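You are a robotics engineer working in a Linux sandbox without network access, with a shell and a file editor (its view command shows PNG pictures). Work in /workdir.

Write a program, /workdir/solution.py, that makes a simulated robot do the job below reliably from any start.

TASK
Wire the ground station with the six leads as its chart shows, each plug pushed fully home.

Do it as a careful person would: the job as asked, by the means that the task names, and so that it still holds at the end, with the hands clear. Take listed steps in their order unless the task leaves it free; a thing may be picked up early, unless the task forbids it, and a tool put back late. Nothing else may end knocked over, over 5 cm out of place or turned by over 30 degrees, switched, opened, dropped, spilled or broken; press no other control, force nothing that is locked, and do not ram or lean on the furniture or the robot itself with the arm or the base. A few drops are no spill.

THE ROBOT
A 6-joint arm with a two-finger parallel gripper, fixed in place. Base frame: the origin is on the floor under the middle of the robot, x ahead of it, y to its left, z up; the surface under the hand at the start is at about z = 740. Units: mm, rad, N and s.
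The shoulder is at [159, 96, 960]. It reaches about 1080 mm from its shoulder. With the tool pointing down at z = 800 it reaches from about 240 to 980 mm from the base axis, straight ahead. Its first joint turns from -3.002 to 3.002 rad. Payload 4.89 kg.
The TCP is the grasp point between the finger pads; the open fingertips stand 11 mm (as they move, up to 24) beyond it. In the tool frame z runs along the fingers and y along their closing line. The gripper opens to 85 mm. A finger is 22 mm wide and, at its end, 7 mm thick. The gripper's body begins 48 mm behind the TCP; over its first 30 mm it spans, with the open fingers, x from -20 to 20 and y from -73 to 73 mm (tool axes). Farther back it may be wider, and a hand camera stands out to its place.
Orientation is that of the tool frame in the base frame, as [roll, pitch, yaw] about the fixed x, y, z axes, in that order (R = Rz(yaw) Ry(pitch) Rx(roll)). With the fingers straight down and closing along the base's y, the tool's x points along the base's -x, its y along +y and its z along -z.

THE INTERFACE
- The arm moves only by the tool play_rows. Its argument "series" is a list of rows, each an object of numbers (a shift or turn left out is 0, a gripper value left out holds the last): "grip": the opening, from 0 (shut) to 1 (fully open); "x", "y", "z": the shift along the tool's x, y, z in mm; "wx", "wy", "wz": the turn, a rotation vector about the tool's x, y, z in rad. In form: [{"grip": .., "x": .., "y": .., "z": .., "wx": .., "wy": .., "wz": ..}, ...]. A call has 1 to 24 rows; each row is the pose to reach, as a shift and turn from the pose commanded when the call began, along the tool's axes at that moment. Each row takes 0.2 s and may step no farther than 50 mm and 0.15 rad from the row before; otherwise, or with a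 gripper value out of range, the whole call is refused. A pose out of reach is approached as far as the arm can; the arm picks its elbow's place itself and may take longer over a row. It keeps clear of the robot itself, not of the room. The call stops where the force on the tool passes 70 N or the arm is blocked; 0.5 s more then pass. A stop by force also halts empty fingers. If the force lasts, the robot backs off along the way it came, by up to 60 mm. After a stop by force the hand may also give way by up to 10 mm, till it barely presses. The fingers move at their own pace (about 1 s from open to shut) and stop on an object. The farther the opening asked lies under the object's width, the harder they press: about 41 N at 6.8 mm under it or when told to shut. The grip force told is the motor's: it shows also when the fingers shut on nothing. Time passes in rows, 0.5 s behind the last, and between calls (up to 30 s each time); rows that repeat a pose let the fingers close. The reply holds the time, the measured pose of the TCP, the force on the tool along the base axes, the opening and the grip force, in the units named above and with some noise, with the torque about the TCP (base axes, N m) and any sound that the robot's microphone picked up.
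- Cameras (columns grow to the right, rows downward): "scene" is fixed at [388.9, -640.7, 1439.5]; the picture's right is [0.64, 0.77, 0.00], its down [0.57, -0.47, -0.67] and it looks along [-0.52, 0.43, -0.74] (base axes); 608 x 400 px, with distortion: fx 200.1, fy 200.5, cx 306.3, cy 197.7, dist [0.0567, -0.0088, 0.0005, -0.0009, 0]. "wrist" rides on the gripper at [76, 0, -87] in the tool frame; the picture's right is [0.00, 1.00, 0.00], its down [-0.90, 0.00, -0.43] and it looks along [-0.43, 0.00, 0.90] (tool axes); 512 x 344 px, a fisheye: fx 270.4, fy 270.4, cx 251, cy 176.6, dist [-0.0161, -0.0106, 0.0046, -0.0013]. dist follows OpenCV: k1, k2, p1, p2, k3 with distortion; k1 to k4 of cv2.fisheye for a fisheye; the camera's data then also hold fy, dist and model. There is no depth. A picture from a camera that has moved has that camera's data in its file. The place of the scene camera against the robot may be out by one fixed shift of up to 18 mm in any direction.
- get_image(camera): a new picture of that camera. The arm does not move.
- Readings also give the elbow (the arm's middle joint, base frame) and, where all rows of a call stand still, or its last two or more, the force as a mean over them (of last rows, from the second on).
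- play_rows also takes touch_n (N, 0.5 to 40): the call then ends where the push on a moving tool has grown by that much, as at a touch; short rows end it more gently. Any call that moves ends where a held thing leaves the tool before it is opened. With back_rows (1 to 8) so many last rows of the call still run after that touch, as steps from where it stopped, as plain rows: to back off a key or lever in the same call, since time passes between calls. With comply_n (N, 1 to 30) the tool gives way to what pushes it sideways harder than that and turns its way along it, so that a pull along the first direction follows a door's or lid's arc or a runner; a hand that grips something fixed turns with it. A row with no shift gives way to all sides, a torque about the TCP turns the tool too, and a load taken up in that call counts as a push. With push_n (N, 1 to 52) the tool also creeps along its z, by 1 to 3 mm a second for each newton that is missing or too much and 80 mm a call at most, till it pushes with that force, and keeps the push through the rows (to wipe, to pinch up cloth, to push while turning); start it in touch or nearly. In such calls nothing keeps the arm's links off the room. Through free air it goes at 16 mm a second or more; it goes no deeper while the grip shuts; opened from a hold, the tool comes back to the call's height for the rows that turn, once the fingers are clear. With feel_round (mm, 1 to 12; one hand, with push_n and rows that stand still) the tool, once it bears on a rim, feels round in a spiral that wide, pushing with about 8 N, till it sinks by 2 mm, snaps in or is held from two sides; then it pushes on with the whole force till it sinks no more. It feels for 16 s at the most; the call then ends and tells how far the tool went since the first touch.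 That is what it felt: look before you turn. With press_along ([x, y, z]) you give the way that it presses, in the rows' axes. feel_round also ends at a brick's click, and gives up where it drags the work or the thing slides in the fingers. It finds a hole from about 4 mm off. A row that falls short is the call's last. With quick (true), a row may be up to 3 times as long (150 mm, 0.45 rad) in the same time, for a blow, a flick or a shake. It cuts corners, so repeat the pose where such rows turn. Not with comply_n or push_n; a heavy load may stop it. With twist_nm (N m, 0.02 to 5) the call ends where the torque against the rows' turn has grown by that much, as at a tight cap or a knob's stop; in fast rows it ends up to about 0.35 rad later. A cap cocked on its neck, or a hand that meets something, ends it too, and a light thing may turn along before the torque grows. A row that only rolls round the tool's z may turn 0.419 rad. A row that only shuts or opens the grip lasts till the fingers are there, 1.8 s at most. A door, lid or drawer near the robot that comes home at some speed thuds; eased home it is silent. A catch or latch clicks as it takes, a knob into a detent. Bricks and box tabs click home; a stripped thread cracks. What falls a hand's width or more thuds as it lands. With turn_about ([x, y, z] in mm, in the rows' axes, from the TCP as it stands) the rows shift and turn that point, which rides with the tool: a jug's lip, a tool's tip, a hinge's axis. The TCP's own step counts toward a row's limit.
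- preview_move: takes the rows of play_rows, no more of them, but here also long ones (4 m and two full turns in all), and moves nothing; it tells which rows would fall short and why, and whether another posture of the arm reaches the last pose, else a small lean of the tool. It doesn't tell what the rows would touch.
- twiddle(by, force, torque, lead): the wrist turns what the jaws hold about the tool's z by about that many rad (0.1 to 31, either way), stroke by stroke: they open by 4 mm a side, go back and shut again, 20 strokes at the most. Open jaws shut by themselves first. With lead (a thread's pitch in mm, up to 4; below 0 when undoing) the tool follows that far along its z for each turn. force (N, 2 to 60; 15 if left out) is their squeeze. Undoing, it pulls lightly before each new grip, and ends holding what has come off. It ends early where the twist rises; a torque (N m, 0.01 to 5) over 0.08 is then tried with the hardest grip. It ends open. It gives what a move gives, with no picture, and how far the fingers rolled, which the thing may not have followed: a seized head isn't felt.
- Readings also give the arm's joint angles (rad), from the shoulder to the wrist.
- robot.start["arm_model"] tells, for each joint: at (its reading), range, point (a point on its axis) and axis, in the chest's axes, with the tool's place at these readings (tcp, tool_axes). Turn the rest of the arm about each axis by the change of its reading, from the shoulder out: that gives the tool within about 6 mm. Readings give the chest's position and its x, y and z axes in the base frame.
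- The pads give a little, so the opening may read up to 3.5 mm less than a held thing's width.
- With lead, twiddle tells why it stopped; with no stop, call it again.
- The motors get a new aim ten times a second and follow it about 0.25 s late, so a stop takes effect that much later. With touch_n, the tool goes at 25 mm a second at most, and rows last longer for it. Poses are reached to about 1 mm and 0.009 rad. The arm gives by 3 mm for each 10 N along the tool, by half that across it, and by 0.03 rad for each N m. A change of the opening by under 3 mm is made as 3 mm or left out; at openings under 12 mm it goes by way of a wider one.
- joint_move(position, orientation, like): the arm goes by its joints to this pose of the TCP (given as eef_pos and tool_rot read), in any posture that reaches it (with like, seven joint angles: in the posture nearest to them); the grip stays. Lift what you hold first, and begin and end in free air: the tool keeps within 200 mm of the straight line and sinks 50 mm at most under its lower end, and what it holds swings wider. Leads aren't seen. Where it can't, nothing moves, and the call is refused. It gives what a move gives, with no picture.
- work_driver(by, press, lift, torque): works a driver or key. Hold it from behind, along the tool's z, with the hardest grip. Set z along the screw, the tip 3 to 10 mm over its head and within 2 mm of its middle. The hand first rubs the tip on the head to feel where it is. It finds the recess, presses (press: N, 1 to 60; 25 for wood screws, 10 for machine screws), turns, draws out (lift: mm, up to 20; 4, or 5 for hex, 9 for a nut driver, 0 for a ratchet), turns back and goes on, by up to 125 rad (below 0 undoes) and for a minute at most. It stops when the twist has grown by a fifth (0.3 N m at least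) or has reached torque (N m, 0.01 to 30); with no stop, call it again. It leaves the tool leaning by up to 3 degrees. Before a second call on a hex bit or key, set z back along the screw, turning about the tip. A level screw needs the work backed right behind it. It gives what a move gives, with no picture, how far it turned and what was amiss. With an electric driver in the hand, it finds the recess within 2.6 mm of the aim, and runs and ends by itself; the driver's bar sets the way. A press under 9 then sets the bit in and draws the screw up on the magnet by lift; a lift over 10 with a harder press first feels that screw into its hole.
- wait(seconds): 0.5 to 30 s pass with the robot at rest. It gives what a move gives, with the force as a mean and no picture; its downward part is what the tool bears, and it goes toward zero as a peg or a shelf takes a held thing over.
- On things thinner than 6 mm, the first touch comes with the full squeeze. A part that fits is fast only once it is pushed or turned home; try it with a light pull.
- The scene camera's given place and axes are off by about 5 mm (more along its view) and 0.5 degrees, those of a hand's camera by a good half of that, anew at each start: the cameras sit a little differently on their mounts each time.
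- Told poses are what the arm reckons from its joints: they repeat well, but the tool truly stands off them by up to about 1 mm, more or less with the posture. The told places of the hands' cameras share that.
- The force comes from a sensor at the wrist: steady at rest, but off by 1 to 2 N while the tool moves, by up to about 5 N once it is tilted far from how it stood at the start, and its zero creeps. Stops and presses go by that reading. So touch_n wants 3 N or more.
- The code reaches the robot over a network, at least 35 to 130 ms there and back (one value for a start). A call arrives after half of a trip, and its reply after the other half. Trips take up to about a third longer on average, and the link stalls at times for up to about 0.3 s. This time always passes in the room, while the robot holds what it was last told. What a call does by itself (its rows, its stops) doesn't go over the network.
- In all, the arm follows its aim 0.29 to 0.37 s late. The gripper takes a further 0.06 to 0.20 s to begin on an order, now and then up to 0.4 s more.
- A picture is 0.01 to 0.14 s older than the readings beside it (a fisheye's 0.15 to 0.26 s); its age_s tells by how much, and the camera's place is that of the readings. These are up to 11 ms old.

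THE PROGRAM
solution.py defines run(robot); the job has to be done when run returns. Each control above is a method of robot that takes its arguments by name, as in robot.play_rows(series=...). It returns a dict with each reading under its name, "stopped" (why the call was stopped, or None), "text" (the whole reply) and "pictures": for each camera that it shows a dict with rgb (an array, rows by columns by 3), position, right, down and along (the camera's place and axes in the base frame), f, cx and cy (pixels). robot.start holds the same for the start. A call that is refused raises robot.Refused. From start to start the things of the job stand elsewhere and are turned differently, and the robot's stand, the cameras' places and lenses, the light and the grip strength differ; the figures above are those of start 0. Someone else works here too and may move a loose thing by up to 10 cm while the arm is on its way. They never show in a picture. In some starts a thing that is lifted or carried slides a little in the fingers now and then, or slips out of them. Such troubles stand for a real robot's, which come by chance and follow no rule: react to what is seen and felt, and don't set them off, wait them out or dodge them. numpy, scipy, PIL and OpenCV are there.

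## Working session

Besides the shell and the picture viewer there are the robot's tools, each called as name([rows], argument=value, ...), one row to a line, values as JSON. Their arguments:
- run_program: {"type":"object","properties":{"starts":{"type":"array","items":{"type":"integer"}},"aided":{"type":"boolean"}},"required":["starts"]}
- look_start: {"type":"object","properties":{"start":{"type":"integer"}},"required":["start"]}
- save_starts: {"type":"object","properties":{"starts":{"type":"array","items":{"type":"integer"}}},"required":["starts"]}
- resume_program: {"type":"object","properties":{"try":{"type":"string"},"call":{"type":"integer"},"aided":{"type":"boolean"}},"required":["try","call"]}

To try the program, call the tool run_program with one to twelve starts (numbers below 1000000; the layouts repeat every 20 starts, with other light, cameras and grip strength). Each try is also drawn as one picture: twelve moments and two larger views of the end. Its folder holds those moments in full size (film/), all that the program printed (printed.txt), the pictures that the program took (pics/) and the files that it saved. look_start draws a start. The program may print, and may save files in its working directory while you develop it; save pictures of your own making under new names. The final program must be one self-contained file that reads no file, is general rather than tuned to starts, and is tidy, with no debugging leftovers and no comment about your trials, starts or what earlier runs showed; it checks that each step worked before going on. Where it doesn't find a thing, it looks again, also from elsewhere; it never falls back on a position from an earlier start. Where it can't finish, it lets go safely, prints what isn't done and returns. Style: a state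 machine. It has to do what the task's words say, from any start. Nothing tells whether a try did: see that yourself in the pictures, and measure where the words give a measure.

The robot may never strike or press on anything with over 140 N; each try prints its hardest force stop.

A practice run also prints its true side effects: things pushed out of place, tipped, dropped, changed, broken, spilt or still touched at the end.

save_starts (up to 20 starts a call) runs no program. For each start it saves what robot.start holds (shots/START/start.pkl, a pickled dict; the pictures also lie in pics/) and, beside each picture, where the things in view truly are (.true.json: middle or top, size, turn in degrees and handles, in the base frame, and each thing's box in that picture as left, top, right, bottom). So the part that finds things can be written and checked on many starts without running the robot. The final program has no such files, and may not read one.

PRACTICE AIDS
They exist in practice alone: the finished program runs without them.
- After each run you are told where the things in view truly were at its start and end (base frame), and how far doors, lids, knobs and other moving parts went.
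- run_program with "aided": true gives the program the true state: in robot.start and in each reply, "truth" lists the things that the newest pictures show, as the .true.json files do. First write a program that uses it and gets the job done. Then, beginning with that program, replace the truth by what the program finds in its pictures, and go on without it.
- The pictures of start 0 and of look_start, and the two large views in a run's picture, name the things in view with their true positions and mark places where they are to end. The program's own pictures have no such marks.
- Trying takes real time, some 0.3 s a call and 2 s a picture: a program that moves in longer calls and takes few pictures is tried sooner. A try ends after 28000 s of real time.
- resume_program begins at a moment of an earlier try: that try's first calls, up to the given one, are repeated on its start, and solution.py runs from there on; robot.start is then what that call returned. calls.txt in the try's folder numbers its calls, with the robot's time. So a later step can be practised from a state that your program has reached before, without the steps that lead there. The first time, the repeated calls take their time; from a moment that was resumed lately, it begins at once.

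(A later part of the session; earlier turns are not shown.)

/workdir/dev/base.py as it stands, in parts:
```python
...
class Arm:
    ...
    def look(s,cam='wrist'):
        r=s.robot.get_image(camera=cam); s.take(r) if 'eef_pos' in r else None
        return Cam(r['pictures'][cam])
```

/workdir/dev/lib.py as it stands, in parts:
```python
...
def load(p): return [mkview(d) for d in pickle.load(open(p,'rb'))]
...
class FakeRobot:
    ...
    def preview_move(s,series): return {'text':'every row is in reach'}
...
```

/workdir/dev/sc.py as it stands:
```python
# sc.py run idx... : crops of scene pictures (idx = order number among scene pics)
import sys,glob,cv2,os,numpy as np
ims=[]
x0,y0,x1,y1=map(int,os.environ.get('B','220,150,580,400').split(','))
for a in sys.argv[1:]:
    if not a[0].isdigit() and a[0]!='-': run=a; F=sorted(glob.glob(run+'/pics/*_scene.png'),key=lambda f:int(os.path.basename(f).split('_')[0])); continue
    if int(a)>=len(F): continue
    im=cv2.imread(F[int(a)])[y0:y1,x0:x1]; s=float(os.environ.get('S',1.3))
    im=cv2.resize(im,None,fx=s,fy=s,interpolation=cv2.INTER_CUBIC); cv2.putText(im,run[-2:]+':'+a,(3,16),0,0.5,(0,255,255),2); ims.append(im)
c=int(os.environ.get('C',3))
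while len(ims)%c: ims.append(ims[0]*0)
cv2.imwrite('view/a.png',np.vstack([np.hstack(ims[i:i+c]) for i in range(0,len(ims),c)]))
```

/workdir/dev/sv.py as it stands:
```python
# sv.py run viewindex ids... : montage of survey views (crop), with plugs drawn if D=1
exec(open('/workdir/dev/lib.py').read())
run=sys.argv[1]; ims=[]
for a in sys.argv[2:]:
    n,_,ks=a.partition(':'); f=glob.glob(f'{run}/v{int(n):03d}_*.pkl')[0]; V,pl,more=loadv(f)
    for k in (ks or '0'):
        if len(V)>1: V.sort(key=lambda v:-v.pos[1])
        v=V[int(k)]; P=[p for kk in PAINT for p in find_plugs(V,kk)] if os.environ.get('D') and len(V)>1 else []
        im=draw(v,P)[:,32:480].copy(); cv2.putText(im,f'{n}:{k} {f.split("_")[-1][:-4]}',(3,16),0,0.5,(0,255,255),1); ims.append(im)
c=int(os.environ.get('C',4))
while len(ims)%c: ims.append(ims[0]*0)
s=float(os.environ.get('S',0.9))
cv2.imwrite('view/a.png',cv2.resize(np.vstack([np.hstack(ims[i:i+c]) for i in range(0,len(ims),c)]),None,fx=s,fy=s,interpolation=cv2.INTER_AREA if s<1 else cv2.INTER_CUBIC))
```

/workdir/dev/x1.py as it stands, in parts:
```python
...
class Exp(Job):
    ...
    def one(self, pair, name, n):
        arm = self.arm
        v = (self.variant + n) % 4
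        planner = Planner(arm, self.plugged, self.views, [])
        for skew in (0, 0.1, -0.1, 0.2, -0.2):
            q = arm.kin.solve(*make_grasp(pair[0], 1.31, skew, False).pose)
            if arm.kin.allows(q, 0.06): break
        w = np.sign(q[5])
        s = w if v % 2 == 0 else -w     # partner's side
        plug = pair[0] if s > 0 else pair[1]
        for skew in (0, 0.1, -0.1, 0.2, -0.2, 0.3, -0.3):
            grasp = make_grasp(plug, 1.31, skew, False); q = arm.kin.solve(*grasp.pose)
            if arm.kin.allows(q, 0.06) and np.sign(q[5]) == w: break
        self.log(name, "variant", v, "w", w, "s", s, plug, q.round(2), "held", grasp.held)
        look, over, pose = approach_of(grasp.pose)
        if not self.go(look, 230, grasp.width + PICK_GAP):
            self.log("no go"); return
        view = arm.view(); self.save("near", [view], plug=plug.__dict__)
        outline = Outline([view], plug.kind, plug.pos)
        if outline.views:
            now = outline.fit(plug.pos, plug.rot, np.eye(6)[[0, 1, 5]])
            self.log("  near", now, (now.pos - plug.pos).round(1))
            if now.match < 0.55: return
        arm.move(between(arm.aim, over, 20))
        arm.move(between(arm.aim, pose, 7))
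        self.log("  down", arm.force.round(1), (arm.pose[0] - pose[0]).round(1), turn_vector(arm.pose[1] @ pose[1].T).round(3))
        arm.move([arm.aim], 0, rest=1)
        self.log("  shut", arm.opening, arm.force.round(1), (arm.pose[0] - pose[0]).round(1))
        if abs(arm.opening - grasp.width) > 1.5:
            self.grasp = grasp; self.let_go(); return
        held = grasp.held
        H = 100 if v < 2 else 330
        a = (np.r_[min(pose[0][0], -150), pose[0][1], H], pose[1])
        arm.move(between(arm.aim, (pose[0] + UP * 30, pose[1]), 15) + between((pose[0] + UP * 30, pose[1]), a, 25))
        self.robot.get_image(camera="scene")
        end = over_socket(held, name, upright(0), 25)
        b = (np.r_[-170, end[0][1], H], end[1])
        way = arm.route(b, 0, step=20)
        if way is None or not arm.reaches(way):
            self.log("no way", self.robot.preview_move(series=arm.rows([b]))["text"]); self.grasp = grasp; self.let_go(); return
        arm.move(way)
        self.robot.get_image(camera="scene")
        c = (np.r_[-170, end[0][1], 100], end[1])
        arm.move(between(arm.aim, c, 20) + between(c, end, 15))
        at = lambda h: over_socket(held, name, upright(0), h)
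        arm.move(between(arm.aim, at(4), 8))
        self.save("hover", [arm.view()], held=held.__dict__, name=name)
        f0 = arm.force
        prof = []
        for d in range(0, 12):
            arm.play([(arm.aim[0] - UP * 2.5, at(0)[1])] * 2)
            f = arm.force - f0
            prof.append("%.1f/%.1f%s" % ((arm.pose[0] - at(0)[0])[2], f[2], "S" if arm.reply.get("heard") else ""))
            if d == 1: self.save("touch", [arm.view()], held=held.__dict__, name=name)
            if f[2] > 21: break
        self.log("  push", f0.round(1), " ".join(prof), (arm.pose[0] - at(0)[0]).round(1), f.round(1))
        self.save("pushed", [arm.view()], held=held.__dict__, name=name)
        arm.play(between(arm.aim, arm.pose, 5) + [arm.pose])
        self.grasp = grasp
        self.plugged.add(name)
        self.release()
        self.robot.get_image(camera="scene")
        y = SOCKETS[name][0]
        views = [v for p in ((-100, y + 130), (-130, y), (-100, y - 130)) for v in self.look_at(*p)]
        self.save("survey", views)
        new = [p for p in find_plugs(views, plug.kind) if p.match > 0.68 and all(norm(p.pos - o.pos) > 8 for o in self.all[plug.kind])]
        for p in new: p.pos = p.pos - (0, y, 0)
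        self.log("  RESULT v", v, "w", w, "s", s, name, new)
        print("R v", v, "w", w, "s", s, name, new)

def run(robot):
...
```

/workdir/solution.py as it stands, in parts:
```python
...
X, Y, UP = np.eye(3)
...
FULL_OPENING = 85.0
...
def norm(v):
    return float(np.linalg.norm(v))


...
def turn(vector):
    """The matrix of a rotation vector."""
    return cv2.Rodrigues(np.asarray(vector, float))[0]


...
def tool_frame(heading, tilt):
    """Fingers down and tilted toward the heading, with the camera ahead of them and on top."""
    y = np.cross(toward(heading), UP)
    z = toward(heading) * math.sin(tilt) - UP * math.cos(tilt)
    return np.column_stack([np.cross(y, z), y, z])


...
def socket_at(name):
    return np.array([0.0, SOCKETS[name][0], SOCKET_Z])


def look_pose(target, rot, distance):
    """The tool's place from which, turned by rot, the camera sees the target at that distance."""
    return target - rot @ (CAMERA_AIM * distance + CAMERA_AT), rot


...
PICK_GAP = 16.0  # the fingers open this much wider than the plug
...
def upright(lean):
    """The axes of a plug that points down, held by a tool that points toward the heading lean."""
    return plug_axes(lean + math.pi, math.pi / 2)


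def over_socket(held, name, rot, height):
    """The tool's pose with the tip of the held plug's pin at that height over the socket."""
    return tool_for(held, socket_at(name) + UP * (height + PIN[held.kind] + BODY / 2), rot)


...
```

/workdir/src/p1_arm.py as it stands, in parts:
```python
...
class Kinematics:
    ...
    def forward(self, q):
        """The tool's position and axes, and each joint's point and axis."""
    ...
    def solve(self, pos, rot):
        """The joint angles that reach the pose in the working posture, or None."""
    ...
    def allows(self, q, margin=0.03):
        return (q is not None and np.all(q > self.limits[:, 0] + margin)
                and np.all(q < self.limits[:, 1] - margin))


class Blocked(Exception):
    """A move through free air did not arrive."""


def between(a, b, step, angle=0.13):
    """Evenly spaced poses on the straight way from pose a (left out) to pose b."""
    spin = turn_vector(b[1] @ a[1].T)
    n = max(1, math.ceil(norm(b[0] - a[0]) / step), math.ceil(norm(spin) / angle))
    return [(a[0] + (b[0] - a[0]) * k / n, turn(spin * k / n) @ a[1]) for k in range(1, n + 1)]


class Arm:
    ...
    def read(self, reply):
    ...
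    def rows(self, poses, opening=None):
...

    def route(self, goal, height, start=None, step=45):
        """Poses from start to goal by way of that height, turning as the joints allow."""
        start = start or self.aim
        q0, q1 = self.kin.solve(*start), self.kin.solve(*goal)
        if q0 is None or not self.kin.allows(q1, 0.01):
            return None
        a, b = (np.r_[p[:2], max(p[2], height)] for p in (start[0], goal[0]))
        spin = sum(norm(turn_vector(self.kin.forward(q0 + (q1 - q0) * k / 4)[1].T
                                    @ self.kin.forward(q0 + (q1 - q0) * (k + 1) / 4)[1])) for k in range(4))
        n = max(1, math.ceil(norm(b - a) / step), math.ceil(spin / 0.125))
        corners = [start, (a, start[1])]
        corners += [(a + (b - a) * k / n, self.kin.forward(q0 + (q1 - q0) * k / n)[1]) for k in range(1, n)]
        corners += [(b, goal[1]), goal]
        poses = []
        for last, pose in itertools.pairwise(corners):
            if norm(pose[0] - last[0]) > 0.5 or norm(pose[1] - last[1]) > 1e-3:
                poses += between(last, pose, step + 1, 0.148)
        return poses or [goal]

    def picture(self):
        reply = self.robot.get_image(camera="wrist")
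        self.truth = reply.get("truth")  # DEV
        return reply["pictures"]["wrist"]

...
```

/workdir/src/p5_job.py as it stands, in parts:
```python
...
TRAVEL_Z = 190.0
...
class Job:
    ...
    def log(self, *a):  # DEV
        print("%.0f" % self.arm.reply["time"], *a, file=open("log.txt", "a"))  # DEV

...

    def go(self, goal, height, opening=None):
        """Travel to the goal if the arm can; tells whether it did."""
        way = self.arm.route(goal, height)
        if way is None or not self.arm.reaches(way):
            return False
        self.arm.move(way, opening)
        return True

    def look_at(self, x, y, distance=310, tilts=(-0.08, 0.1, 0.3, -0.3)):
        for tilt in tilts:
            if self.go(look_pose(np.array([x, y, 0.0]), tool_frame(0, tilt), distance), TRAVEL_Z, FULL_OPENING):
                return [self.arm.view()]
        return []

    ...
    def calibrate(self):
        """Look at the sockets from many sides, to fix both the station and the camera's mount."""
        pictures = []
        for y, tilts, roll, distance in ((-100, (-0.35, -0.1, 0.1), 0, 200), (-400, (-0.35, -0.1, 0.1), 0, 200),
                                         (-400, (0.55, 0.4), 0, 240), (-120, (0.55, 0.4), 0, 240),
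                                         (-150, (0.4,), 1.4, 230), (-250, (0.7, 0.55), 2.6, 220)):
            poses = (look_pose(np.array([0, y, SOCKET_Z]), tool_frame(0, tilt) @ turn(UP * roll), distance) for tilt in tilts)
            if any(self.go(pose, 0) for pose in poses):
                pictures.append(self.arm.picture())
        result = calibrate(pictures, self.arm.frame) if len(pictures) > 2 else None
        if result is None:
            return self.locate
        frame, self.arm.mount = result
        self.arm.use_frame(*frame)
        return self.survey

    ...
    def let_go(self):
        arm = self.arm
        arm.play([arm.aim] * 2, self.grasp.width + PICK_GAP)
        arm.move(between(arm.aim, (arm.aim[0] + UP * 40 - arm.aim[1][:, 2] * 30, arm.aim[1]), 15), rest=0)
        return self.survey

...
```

```bash
cd /workdir; for s in 3 16; do cut -c1-250 runs/016_start$s/log.txt | grep -v "{'power"; done; ls runs/016_start16/*.pkl | xargs -n1 basename | tr '\n' ' '; B=200,120,608,400 S=1 C=4 python3 dev/sc.py runs/016_start3 2 3 4 5 6 7 8 runs/016_start16 2 3 4 5 6 7 8 9
```

```text
5 station 0.77
12 flip True [-1.18  0.16  1.67 -0.84 -1.39 -0.34] [-1.183  0.162  1.667 -0.846 -1.388 -0.344] e: 0.0
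joint angles: [-1.183, 0.162, 0.0, 1.667, -0.846, -1.388, -0.344]
elbow: [92.0, -61.0, 1379.0]
chest position: [0.0, -0.0, 960.2]
chest axes: [[1.0, 0.0, 0.0], [0.0, 1.0, 0.0], [0.0, 0.0, 1.0]]
33 calib 6 [ 729.4 -309.3  740.1] [ 2.63  1.49  1.6  -0.11 -0.35 -0.24] base [-692. -255.  220.]
46 MONITOR IN variant 2 w 1.0 s 1.0 v(-77.1 -575.4 6.0 h-16 t-0 r0 m0.81) [-1.51  0.98  1.04 -0.88 -1.46  2.71] held v(-2.1 0.0 22.8 h180 t-15 r0 m0.00)
46 no go
46 RECORDER 5V variant 3 w 1.0 s -1.0 p(-61.7 -307.2 6.0 h-13 t-0 r0 m0.88) [-1.1   0.84  1.32 -0.73 -1.52  2.96] held p(-2.1 0.0 22.8 h-180 t-15 r0 m0.00)
46 no go
46 RECORDER USB variant 0 w 1.0 s 1.0 d(-135.9 -150.8 4.0 h12 t-0 r0 m0.91) [-0.88  0.71  1.57 -0.61 -1.49  2.85] held d(-1.5 0.0 24.8 h180 t-15 r0 m0.00)
66   near d(-135.3 -150.8 4.0 h12 t-0 r0 m0.97) [0.6 0.  0. ]
69   down [0.1 1.5 1. ] [ 0.5 -0.1  0.5] [-0.004  0.002  0.001]
71   shut 16.0 [-0.1  1.6  0.8] [0.4 0.  0.5]
98   push [-0.7  3.5  0.7] 1.9/-0.2 -1.0/0.3 -3.5/0.4 -5.4/3.0 -6.5/6.7 -7.8/9.0 -8.9/11.9 -13.2/8.2S -13.7/13.6 -13.6/18.5 -13.8/25.9 [ -1.7  -0.1 -13.8] [-8.5  0.4 25.9]
101   open [-0.4  0.8 -0.1] [-0.3  2.9  0.9]
110   RESULT v 0 w 1.0 s 1.0 RECORDER USB [d(-136.3 60.0 8.9 h123 t-3 r89 m0.91), d(-2.1 0.2 56.3 h180 t83 r-1 m0.78)]
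110 RECEIVER 9V variant 1 w -1.0 s 1.0 p(-146.8 -28.3 6.0 h-1 t-0 r0 m0.91) [-0.59  0.77  1.46 -0.66 -1.63 -2.93] held p(-2.1 -0.0 22.8 h-180 t-15 r-0 m0.00)
124   near p(-146.6 -28.4 6.0 h-2 t-0 r0 m0.98) [ 0.2 -0.2  0. ]
128   down [-0.4  1.3  0.6] [0.4 0.6 0.7] [0.002 0.001 0.003]
130   shut 12.0 [-0.3  1.5  0.9] [ 0.4  0.6 -0.3]
155   push [-1.   3.3  0.8] 1.9/-0.0 -0.0/3.2 -1.3/5.1 -2.7/8.2 -4.5/10.2 -5.4/13.4 -9.7/9.0S -9.8/14.6 -9.9/21.9 [-1.1 -0.1 -9.9] [-6.6 -2.2 21.9]
158   open [-0.1 -0.1  0. ] [-0.7  3.5  0.7]
167   RESULT v 1 w -1.0 s 1.0 RECEIVER 9V [p(-67.9 49.1 13.8 h-165 t35 r33 m0.94), p(-0.2 0.1 55.2 h-28 t89 r-27 m0.89)]
5 station 0.77
12 flip True [-1.04  0.17  1.65 -0.83 -1.45 -0.22] [-1.042  0.173  1.649 -0.833 -1.447 -0.229] : 0.0
joint angles: [-1.042, 0.173, 0.0, 1.649, -0.833, -1.447, -0.229]
elbow: [103.1, -60.0, 1379.1]
chest position: [0.2, -0.0, 959.7]
chest axes: [[1.0, 0.0, 0.0], [0.0, 1.0, 0.0], [0.0, 0.0, 1.0]]
34 calib 6 [ 764.9 -271.3  740.1] [ 0.51 -4.53 -3.16 -0.43  0.05 -0.05] base [-690. -306.  220.]
47 MONITOR IN variant 3 w 1.0 s -1.0 v(-64.5 -523.4 6.0 h-5 t-0 r0 m0.89) [-1.37  0.91  1.18 -0.82 -1.45  2.66] held v(-2.1 0.0 22.8 h180 t-15 r0 m0.00)
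47 no go
47 RECORDER 5V variant 0 w 1.0 s 1.0 p(-61.3 -336.4 6.0 h3 t-0 r0 m0.90) [-1.09  0.84  1.33 -0.73 -1.48  2.8 ] held p(-2.1 0.0 22.8 h-180 t-15 r-0 m0.00)
65   near p(-61.7 -336.9 6.0 h3 t-0 r0 m0.98) [-0.4 -0.5  0. ]
69   down [0.4 0.7 0.3] [ 0.3 -0.2 -0. ] [ 0.004 -0.004 -0.003]
71   shut 12.0 [0.5 0.7 0.3] [ 0.3 -0.2 -0. ]
96   push [-0.3  2.9 -1.1] 1.8/0.2 0.1/3.1 -1.4/5.5 -2.8/8.4 -3.9/12.3 -4.6/15.9 -8.5/13.1S -8.6/19.6 -8.7/24.6 [-0.  -0.8 -8.7] [-5.  -1.7 24.6]
100   open [0.  0.  0.5] [-1.3  1.9 -1.5]
109   RESULT v 0 w 1.0 s 1.0 RECORDER 5V [p(-66.7 -0.7 6.0 h108 t-0 r0 m0.91), p(-0.6 0.2 55.3 h134 t89 r38 m0.90)]
109 RECORDER USB variant 1 w 1.0 s -1.0 d(-118.1 -66.8 4.0 h12 t-0 r0 m0.94) [-0.64  0.81  1.37 -0.71 -1.51  2.89] held d(-1.5 -0.0 24.8 h-180 t-15 r0 m0.00)
119   near d(-118.4 -67.0 4.0 h12 t-0 r0 m0.97) [-0.3 -0.3  0. ]
122   down [-0.  -0.   0.1] [-0.4  0.1  0.2] [-0.004 -0.001  0.   ]
124   shut 16.0 [0.1 0.1 0.7] [-0.3 -0.   0.5]
151   push [-0.9  2.6 -1.1] 1.0/0.4 -0.9/0.2 -2.7/1.7 -3.1/7.1 -5.1/8.9 -6.6/10.4 -7.7/14.9 -11.7/10.1S -11.9/14.7 -12.1/21.9 [ -0.4  -0.7 -12.1] [-2.8 -2.1 21.9]
154   open [0.  0.1 0.1] [-0.3  2.9 -0.8]
163   RESULT v 1 w 1.0 s -1.0 RECORDER USB [d(-86.8 54.7 4.0 h119 t-0 r0 m0.94), d(-2.8 0.0 56.9 h169 t81 r-14 m0.76)]
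163 RECEIVER 9V variant 2 w -1.0 s -1.0 p(-180.2 3.0 6.0 h-12 t-0 r0 m0.93) [-0.4   0.82  1.38 -0.73 -1.72 -2.56] held p(-2.1 -0.0 22.8 h180 t-15 r0 m0.00)
180   near p(-179.9 2.4 6.0 h-13 t-0 r0 m0.98) [ 0.3 -0.6  0. ]
184   down [-0.4  1.   0.3] [-0.2 -0.2 -0.4] [ 0.001 -0.002 -0.001]
185   shut 12.0 [-0.6  0.2  0.8] [-0.1 -0.1 -0.2]
188 blocked the arm fell short
v001_survey.pkl v002_near.pkl v003_hover.pkl v004_touch.pkl v005_pushed.pkl v006_survey.pkl v007_near.pkl v008_hover.pkl v009_touch.pkl v010_pushed.pkl v011_survey.pkl v012_near.pkl 
```

View /workdir/view/a.png

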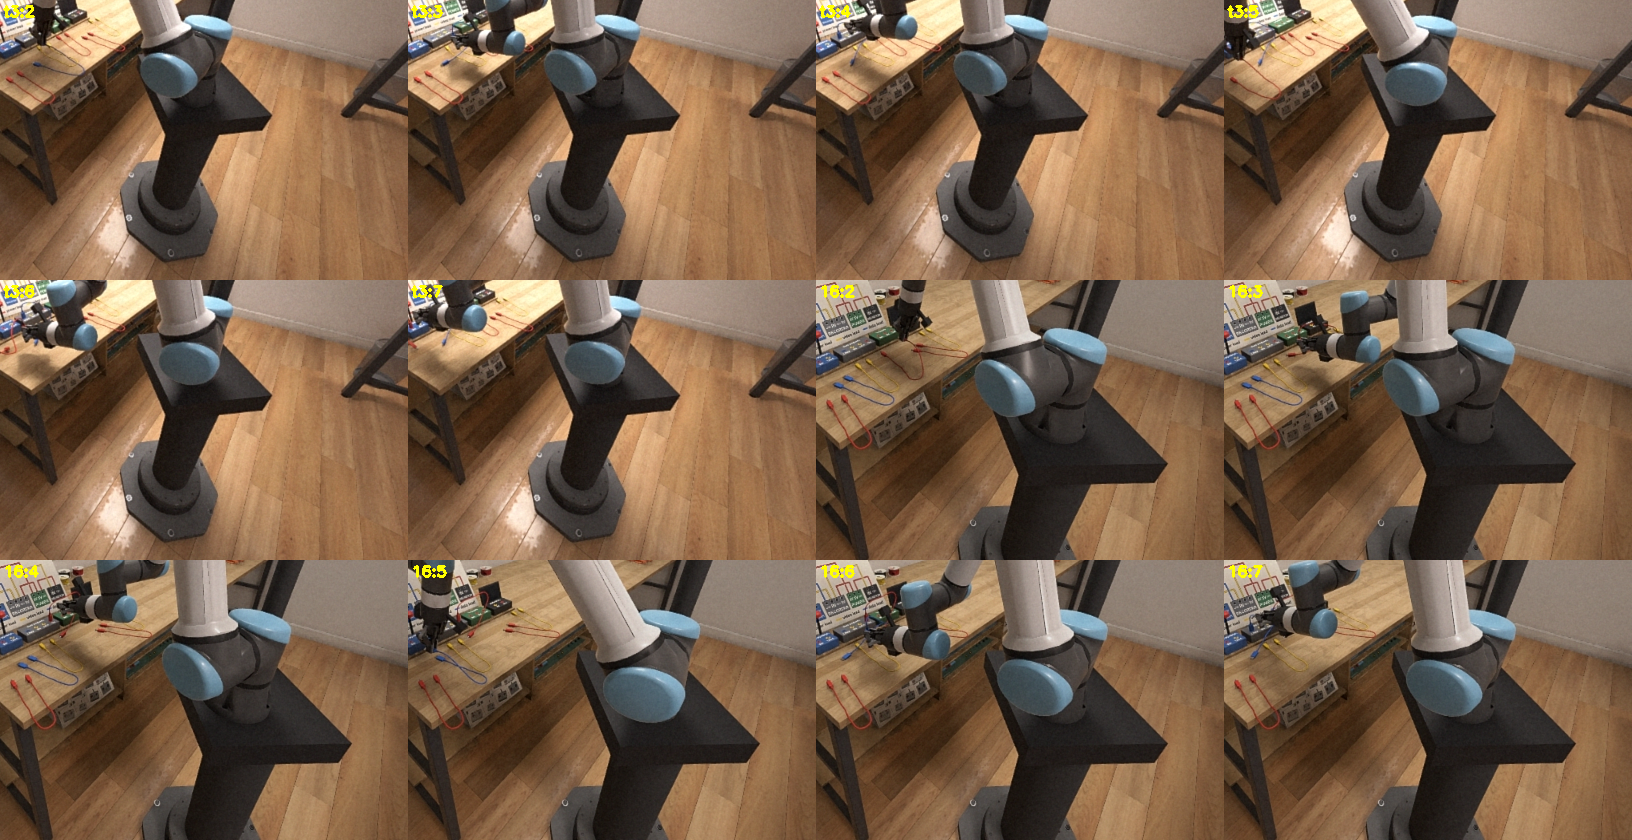

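```bash
cd /workdir; S=0.9 C=4 python3 dev/sv.py runs/016_start16 2 3 4 5 7 8 9 10 6:1 11:0 11:1 1:2
```

```text
(no output)
```

View /workdir/view/a.png

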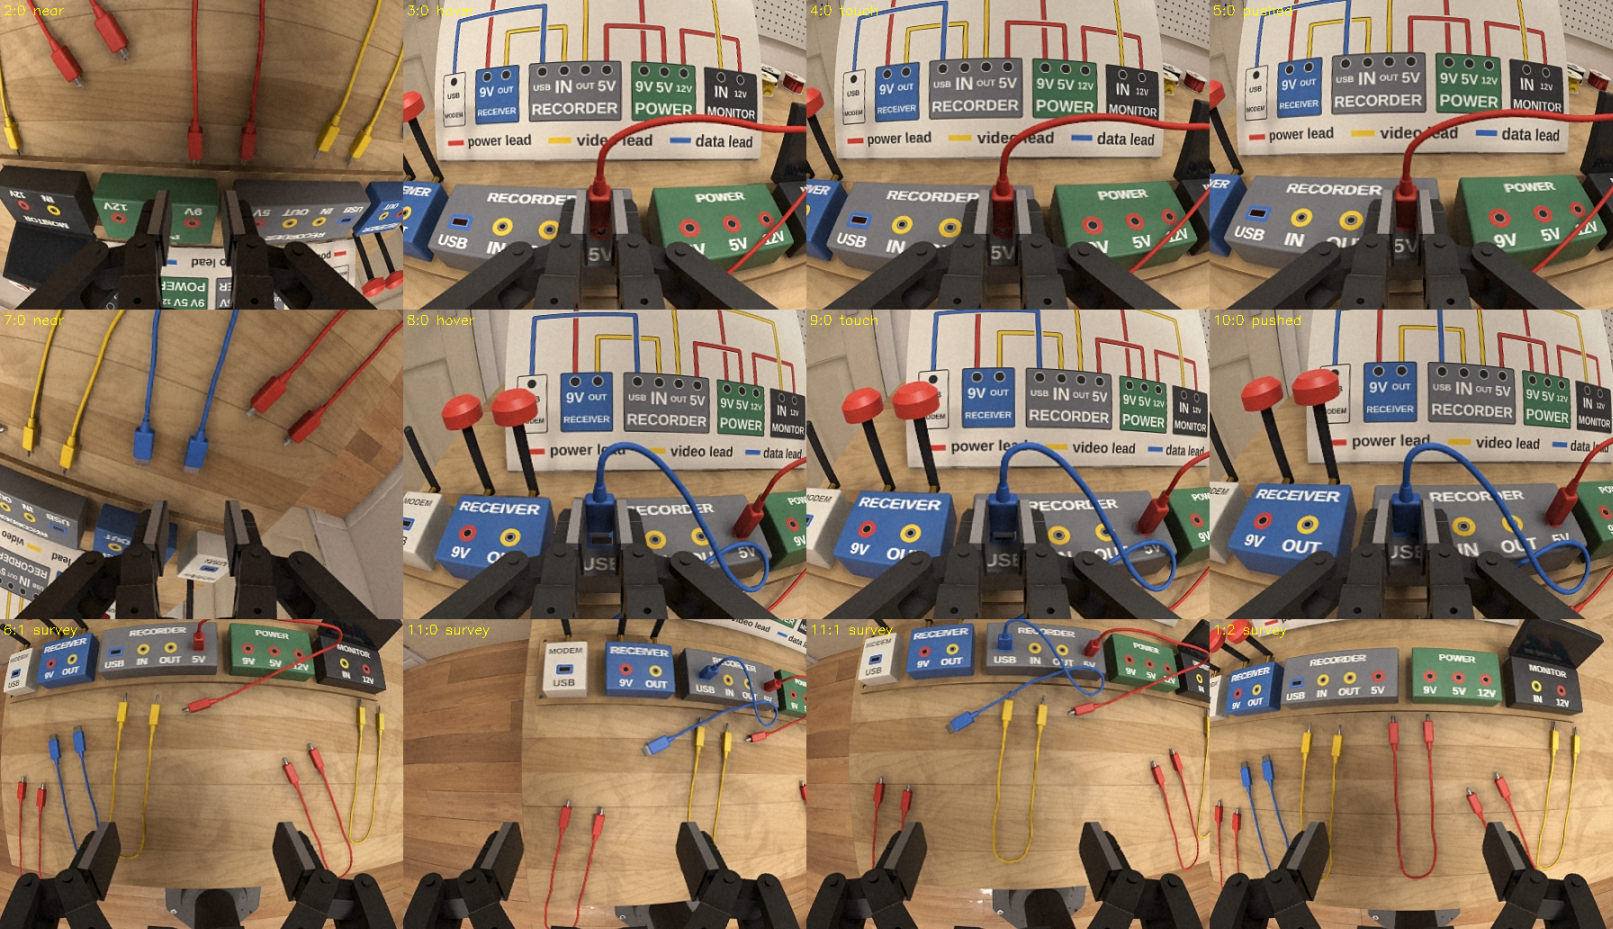

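```bash
cd /workdir; python3 - <<'E'
def sub(path,a,b,n=1):
    s=open(path).read(); assert a in s,(path,a); open(path,'w').write(s.replace(a,b) if n==0 else s.replace(a,b,n))
s=open('src/p1_arm.py').read()
a=s.index('    def route(self'); b=s.index('    def picture(self')
s=s[:a]+s[b:]
s=s.replace('''

class Blocked(''','''
    def through(self, corners, step=40):
        """Poses on straight lines through the corners, turning as the joints would, or None."""
        angles = [self.solve(*corner) for corner in corners]
        if angles[0] is None or not all(self.allows(q, 0.01) for q in angles[1:]):
            return None
        poses = [corners[0]]
        for (a, q0), (b, q1) in itertools.pairwise(zip(corners, angles)):
            n = max(1, math.ceil(norm(b[0] - a[0]) / step), math.ceil(norm(q1[3:] - q0[3:]) / 0.12))
            for f in np.arange(1, n + 1) / n:
                rot = self.forward(q0 + (q1 - q0) * f)[1] if f < 1 else b[1]
                poses += between(poses[-1], (a[0] + (b[0] - a[0]) * f, rot), step + 1, 0.148)
        return poses[1:]


class Blocked(''')
open('src/p1_arm.py','w').write(s)
sub('src/p5_job.py','''    def go(self, goal, height, opening=None):
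        """Travel to the goal if the arm can; tells whether it did."""
        way = self.arm.route(goal, height)
''','''    def go(self, corners, opening=None, step=40):
        """Travel through the corners if the arm can; tells whether it did."""
        way = self.arm.kin.through([self.arm.aim] + corners, step)
''')
sub('src/p5_job.py','self.go(look_pose(np.array([x, y, 0.0]), tool_frame(0, tilt), distance), TRAVEL_Z, FULL_OPENING)','self.go([look_pose(np.array([x, y, 0.0]), tool_frame(0, tilt), distance)], FULL_OPENING)')
s=open('dev/x1.py').read()
s=s.replace('self.go(pose, 0)','self.go([pose])')
s=s.replace('v = (self.variant + n) % 4','v = (self.variant + n) % 6')
s=s.replace('''self.go(look, 230, grasp.width + PICK_GAP)''','''self.go([(np.array([-170, look[0][1], 170.]), turn(-Y * 0.25) @ look[1]), look], grasp.width + PICK_GAP)''')
a=s.index('        H = 100 if'); b=s.index('        at = lambda h')
s=s[:a]+'''        end = over_socket(held, name, upright(0), 25)
        ys = end[0][1]
        P = lambda x, y, z, tilt, roll: (np.array([x, y, z], float), tool_frame(0, tilt) @ turn(UP * roll * w))
        y0 = pose[0][1]
        up = (pose[0] + UP * 30, pose[1])
        yl = ys - w * 110
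        if v < 2:
            corners = [up, P(-170, y0, 110, 1.1, 2.6), P(-170, ys, 110, 1.1, 1.5), P(-150, ys, 110, 1.31, 0), end]
        elif v < 4:
            corners = [up, P(-170, y0, 130, 0.8, 2.6), P(-170, y0, 400, 1.31, 2.6), P(-190, ys, 400, 1.31, 0), P(-190, ys, 170, 1.1, 0), end]
        else:
            corners = [up, P(-170, y0, 130, 0.8, 2.6), P(-170, y0, 420, 1.31, 2.6), P(-200, yl, 420, 1.31, 2.6), P(-200, yl, 330, 1.31, 2.6), P(-110, ys, 170, 1.31, 2.2), P(-70, ys, 130, 1.31, 0), end]
        for corner in corners:
            if not self.go([corner], step=20):
                self.log("no way", corner[0], arm.kin.solve(*corner), self.robot.preview_move(series=arm.rows([corner]))["text"]); self.grasp = grasp; self.let_go(); return
            if corner is not up:
                self.robot.get_image(camera="scene")
'''+s[b:]
s=s.replace('''        print("R v", v, "w", w, "s", s, name, new)\n''','')
s=s.replace('if p.match > 0.68 and','if p.match > 0.68 and norm(p.pos - socket_at(name)) > 20 and')
open('dev/x1.py','w').write(s)
E
cat src/p*.py dev/x1.py > solution.py; python3 -m py_compile solution.py; python3 - <<'E'
import json,glob
for f in sorted(glob.glob('/workdir/runs/*/pics/000_scene.json')):
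    d=json.load(open(f)); print(f.split('/')[3][4:], [round(x) for x in d['position']],end='; ')
E
```

```text
start14 [62, -500, 1278]; start0 [389, -641, 1440]; start0 [389, -641, 1440]; start1 [52, -638, 1438]; start2 [63, -494, 1439]; start3 [398, 483, 1282]; start4 [51, -638, 1438]; start5 [398, -637, 1278]; start6 [396, -636, 1280]; start7 [59, -652, 1436]; start8 [389, -641, 1279]; start9 [226, -637, 1279]; start10 [399, 479, 1290]; start11 [212, 485, 1282]; start12 [218, -644, 1435]; start13 [63, -638, 1284]; start14 [62, -500, 1278]; start15 [396, -497, 1435]; start16 [399, 482, 1286]; start17 [394, 484, 1283]; start18 [394, -638, 1440]; start19 [409, 483, 1286]; start9 [226, -637, 1279]; start9 [226, -637, 1279]; start9 [226, -637, 1279]; start9 [226, -637, 1279]; start9 [226, -637, 1279]; start20 [401, -638, 1278]; start20 [401, -638, 1278]; start22 [67, -647, 1282]; start24 [396, -638, 1278]; start25 [396, -495, 1435]; start26 [232, -644, 1279]; start30 [397, -640, 1277]; start31 [399, -635, 1280]; start33 [67, -499, 1283]; start34 [59, -640, 1279]; start37 [220, -498, 1434]; start39 [218, 637, 1438]; start23 [217, -646, 1435]; start29 [394, 633, 1444]; start36 [393, -643, 1278]; start16 [399, 482, 1286]; start3 [398, 483, 1282]; start7 [59, -652, 1436]; start9 [226, -637, 1279]; start16 [399, 482, 1286]; start3 [398, 483, 1282]; 
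```

run_program(starts=[23,36,9,20,15,8], aided=true)

```text
start 23: the program ran to its end; ended at 181 s after 144 calls; force stops 0; side effects: none; picture: runs/017_start23/film.png
truly, at the start (base frame, mm): power lead middle [542.0, -127.0, 743.0]; power plug middle [636.0, -195.0, 746.0], turned 43.0 degrees; power plug middle [604.0, -225.0, 746.0], turned 43.0 degrees; power lead middle [388.0, -398.0, 743.0]; power plug middle [467.0, -483.0, 746.0], turned 32.0 degrees; power plug middle [430.0, -506.0, 746.0], turned 32.0 degrees; power lead middle [248.0, -406.0, 742.0]; power plug middle [347.0, -467.0, 746.0], turned 47.0 degrees; power plug middle [317.0, -499.0, 746.0], turned 47.0 degrees; video lead middle [458.0, -321.0, 743.0]; video plug middle [549.0, -402.0, 746.0], turned 26.0 degrees; video plug middle [509.0, -421.0, 746.0], turned 26.0 degrees; video lead middle [229.0, -552.0, 743.0]; video plug middle [306.0, -641.0, 746.0], turned 30.0 degrees; video plug middle [268.0, -663.0, 746.0], turned 30.0 degrees; data lead middle [442.0, -238.0, 742.0]
truly, at the end (base frame, mm): power lead middle [708.0, -281.0, 782.0]; power plug middle [596.0, -231.0, 746.0], turned -135.0 degrees; power plug middle [677.0, -359.0, 797.0], turned -135.0 degrees; power lead middle [388.0, -398.0, 743.0]; power plug middle [467.0, -483.0, 746.0], turned 32.0 degrees; power plug middle [430.0, -506.0, 746.0], turned 32.0 degrees; power lead middle [248.0, -406.0, 742.0]; power plug middle [347.0, -467.0, 746.0], turned 47.0 degrees; power plug middle [317.0, -499.0, 746.0], turned 47.0 degrees; video lead middle [458.0, -321.0, 743.0]; video plug middle [549.0, -402.0, 746.0], turned 26.0 degrees; video plug middle [509.0, -421.0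, 746.0], turned 26.0 degrees; video lead middle [229.0, -552.0, 743.0]; video plug middle [306.0, -641.0, 746.0], turned 30.0 degrees; video plug middle [268.0, -663.0, 746.0], turned 30.0 degrees; data lead middle [502.0, -474.0, 800.0]

start 36: the program ran to its end; ended at 249 s after 202 calls; force stops 0; side effects: none; picture: runs/017_start36/film.png
truly, at the start (base frame, mm): power lead middle [559.0, -60.0, 742.0]; power plug middle [639.0, -144.0, 746.0], turned 32.0 degrees; power plug middle [601.0, -168.0, 746.0], turned 32.0 degrees; power lead middle [412.0, -375.0, 743.0]; power plug middle [512.0, -435.0, 746.0], turned 48.0 degrees; power plug middle [482.0, -468.0, 746.0], turned 48.0 degrees; power lead middle [259.0, -434.0, 743.0]; power plug middle [374.0, -446.0, 746.0], turned 73.0 degrees; power plug middle [361.0, -488.0, 746.0], turned 73.0 degrees; video lead middle [501.0, -269.0, 743.0]; video plug middle [590.0, -347.0, 746.0], turned 38.0 degrees; video plug middle [555.0, -375.0, 746.0], turned 38.0 degrees; video lead middle [258.0, -524.0, 743.0]; video plug middle [349.0, -600.0, 746.0], turned 40.0 degrees; video plug middle [315.0, -628.0, 746.0], turned 40.0 degrees; data lead middle [526.0, -192.0, 742.0]
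truly, at the end (base frame, mm): power lead middle [724.0, -252.0, 786.0]; power plug middle [713.0, -324.0, 797.0], turned -135.0 degrees; power plug middle [582.0, -202.0, 746.0], turned -159.0 degrees; power lead middle [474.0, -508.0, 799.0]; power plug middle [359.0, -406.0, 746.0], turned -134.0 degrees; power plug middle [568.0, -468.0, 797.0], turned -135.0 degrees; power lead middle [259.0, -434.0, 743.0]; power plug middle [374.0, -446.0, 746.0], turned 73.0 degrees; power plug middle [361.0, -488.0, 746.0], turned 73.0 degrees; video lead middle [498.0, -272.0, 743.0]; video plug middle [589.0, -348.0, 746.0], turned 40.0 degrees; video plug middle [554.0, -375.0, 746.0], turned 43.0 degrees; video lead middle [258.0, -524.0, 743.0]; video plug middle [349.0, -600.0, 746.0], turned 40.0 degrees; video plug middle [315.0, -628.0, 746.0], turned 40.0 degrees; data lead middle [534.0, -380.0, 782.0]

start 9: the program ran to its end; ended at 251 s after 197 calls; force stops 0; side effects: none; picture: runs/017_start9/film.png
truly, at the start (base frame, mm): power lead middle [604.0, -92.0, 743.0]; power plug middle [716.0, -122.0, 746.0], turned 64.0 degrees; power plug middle [697.0, -161.0, 746.0], turned 64.0 degrees; power lead middle [379.0, -269.0, 743.0]; power plug middle [485.0, -316.0, 746.0], turned 55.0 degrees; power plug middle [460.0, -352.0, 746.0], turned 55.0 degrees; power lead middle [292.0, -322.0, 743.0]; power plug middle [385.0, -392.0, 746.0], turned 42.0 degrees; power plug middle [353.0, -421.0, 746.0], turned 42.0 degrees; video lead middle [440.0, -195.0, 743.0]; video plug middle [553.0, -231.0, 746.0], turned 62.0 degrees; video plug middle [532.0, -269.0, 746.0], turned 62.0 degrees; video lead middle [302.0, -411.0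, 743.0]; video plug middle [384.0, -499.0, 746.0], turned 23.0 degrees; video plug middle [343.0, -516.0, 746.0], turned 23.0 degrees; data lead middle [505.0, -140.0, 742.0]
truly, at the end (base frame, mm): power lead middle [616.0, -276.0, 791.0]; power plug middle [516.0, -155.0, 746.0], turned -140.0 degrees; power plug middle [713.0, -253.0, 797.0], turned -135.0 degrees; power lead middle [483.0, -443.0, 782.0]; power plug middle [431.0, -319.0, 746.0], turned -172.0 degrees; power plug middle [568.0, -397.0, 797.0], turned -135.0 degrees; power lead middle [292.0, -322.0, 743.0]; power plug middle [385.0, -392.0, 746.0], turned 42.0 degrees; power plug middle [353.0, -421.0, 746.0], turned 42.0 degrees; video lead middle [441.0, -195.0, 743.0]; video plug middle [553.0, -231.0, 746.0], turned 61.0 degrees; video plug middle [532.0, -269.0, 746.0], turned 62.0 degrees; video lead middle [302.0, -411.0, 743.0]; video plug middle [384.0, -499.0, 746.0], turned 23.0 degrees; video plug middle [343.0, -516.0, 746.0], turned 23.0 degrees; data lead middle [555.0, -341.0, 780.0]

start 20: the program ran to its end; ended at 279 s after 210 calls; force stops 0; side effects: none; picture: runs/017_start20/film.png
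truly, at the start (base frame, mm): power lead middle [472.0, -187.0, 743.0]; power plug middle [583.0, -222.0, 746.0], turned 62.0 degrees; power plug middle [562.0, -261.0, 746.0], turned 62.0 degrees; power lead middle [273.0, -443.0, 743.0]; power plug middle [382.0, -473.0, 746.0], turned 70.0 degrees; power plug middle [367.0, -515.0, 746.0], turned 70.0 degrees; power lead middle [175.0, -444.0, 743.0]; power plug middle [284.0, -483.0, 746.0], turned 59.0 degrees; power plug middle [262.0, -521.0, 746.0], turned 59.0 degrees; video lead middle [349.0, -299.0, 743.0]; video plug middle [433.0, -381.0, 746.0], turned 35.0 degrees; video plug middle [397.0, -407.0, 746.0], turned 35.0 degrees; video lead middle [102.0, -528.0, 743.0]; video plug middle [207.0, -581.0, 746.0], turned 53.0 degrees; video plug middle [181.0, -616.0, 746.0], turned 53.0 degrees; data lead middle [425.0, -258.0, 742.0]
truly, at the end (base frame, mm): power lead middle [504.0, -384.0, 790.0]; power plug middle [389.0, -271.0, 746.0], turned -134.0 degrees; power plug middle [606.0, -359.0, 797.0], turned -136.0 degrees; power lead middle [380.0, -553.0, 782.0]; power plug middle [331.0, -432.0, 746.0], turned -167.0 degrees; power plug middle [463.0, -504.0, 797.0], turned -135.0 degrees; power lead middle [175.0, -444.0, 743.0]; power plug middle [284.0, -483.0, 746.0], turned 59.0 degrees; power plug middle [262.0, -521.0, 746.0], turned 59.0 degrees; video lead middle [349.0, -299.0, 743.0]; video plug middle [433.0, -381.0, 746.0], turned 35.0 degrees; video plug middle [397.0, -407.0, 746.0], turned 35.0 degrees; video lead middle [103.0, -529.0, 743.0]; video plug middle [209.0, -583.0, 746.0], turned 52.0 degrees; video plug middle [181.0, -616.0, 746.0], turned 53.0 degrees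; data lead middle [436.0, -460.0, 784.0]

start 15: the program ran to its end; ended at 186 s after 143 calls; force stops 0; side effects: none; picture: runs/017_start15/film.png
truly, at the start (base frame, mm): power lead middle [450.0, -179.0, 742.0]; power plug middle [538.0, -255.0, 746.0], turned 38.0 degrees; power plug middle [503.0, -282.0, 746.0], turned 38.0 degrees; power lead middle [253.0, -401.0, 742.0]; power plug middle [360.0, -448.0, 746.0], turned 55.0 degrees; power plug middle [334.0, -484.0, 746.0], turned 55.0 degrees; power lead middle [255.0, -505.0, 743.0]; power plug middle [352.0, -569.0, 746.0], turned 46.0 degrees; power plug middle [322.0, -600.0, 746.0], turned 46.0 degrees; video lead middle [364.0, -403.0, 743.0]; video plug middle [474.0, -447.0, 746.0], turned 57.0 degrees; video plug middle [450.0, -484.0, 746.0], turned 57.0 degrees; video lead middle [161.0, -522.0, 743.0]; video plug middle [228.0, -620.0, 746.0], turned 24.0 degrees; video plug middle [188.0, -638.0, 746.0], turned 24.0 degrees; data lead middle [434.0, -297.0, 742.0]
truly, at the end (base frame, mm): power lead middle [664.0, -349.0, 845.0]; power plug middle [630.0, -345.0, 752.0], turned -4.0 degrees; power plug middle [607.0, -430.0, 797.0], turned -135.0 degrees; power lead middle [373.0, -603.0, 800.0]; power plug middle [462.0, -574.0, 797.0], turned -135.0 degrees; power plug middle [292.0, -514.0, 749.0], turned -136.0 degrees; power lead middle [255.0, -505.0, 743.0]; power plug middle [352.0, -569.0, 746.0], turned 46.0 degrees; power plug middle [322.0, -600.0, 746.0], turned 46.0 degrees; video lead middle [362.0, -405.0, 743.0]; video plug middle [474.0, -447.0, 746.0], turned 57.0 degrees; video plug middle [449.0, -484.0, 746.0], turned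 61.0 degrees; video lead middle [161.0, -522.0, 743.0]; video plug middle [228.0, -620.0, 746.0], turned 24.0 degrees; video plug middle [188.0, -638.0, 746.0], turned 24.0 degrees; data lead middle [434.0, -297.0, 742.0]

start 8: the program ran to its end; ended at 181 s after 145 calls; force stops 0; side effects: none; picture: runs/017_start8/film.png
truly, at the start (base frame, mm): power lead middle [513.0, -232.0, 743.0]; power plug middle [602.0, -307.0, 746.0], turned 39.0 degrees; power plug middle [567.0, -334.0, 746.0], turned 39.0 degrees; power lead middle [275.0, -435.0, 743.0]; power plug middle [367.0, -506.0, 746.0], turned 41.0 degrees; power plug middle [333.0, -535.0, 746.0], turned 41.0 degrees; power lead middle [197.0, -533.0, 743.0]; power plug middle [305.0, -576.0, 746.0], turned 57.0 degrees; power plug middle [281.0, -613.0, 746.0], turned 57.0 degrees; video lead middle [379.0, -399.0, 743.0]; video plug middle [481.0, -459.0, 746.0], turned 49.0 degrees; video plug middle [452.0, -492.0, 746.0], turned 49.0 degrees; video lead middle [140.0, -565.0, 744.0]; video plug middle [204.0, -665.0, 746.0], turned 21.0 degrees; video plug middle [163.0, -681.0, 746.0], turned 21.0 degrees; data lead middle [370.0, -319.0, 742.0]
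truly, at the end (base frame, mm): power lead middle [664.0, -367.0, 831.0]; power plug middle [606.0, -430.0, 797.0], turned -135.0 degrees; power plug middle [569.0, -364.0, 750.0], turned -165.0 degrees; power lead middle [275.0, -435.0, 743.0]; power plug middle [367.0, -506.0, 746.0], turned 41.0 degrees; power plug middle [333.0, -535.0, 746.0], turned 41.0 degrees; power lead middle [197.0, -533.0, 743.0]; power plug middle [305.0, -576.0, 746.0], turned 57.0 degrees; power plug middle [281.0, -613.0, 746.0], turned 57.0 degrees; video lead middle [379.0, -400.0, 743.0]; video plug middle [481.0, -459.0, 746.0], turned 50.0 degrees; video plug middle [452.0, -492.0, 746.0], turned 49.0 degrees; video lead middle [140.0, -565.0, 744.0]; video plug middle [204.0, -665.0, 746.0], turned 21.0 degrees; video plug middle [163.0, -681.0, 746.0], turned 21.0 degrees; data lead middle [440.0, -525.0, 800.0]
```

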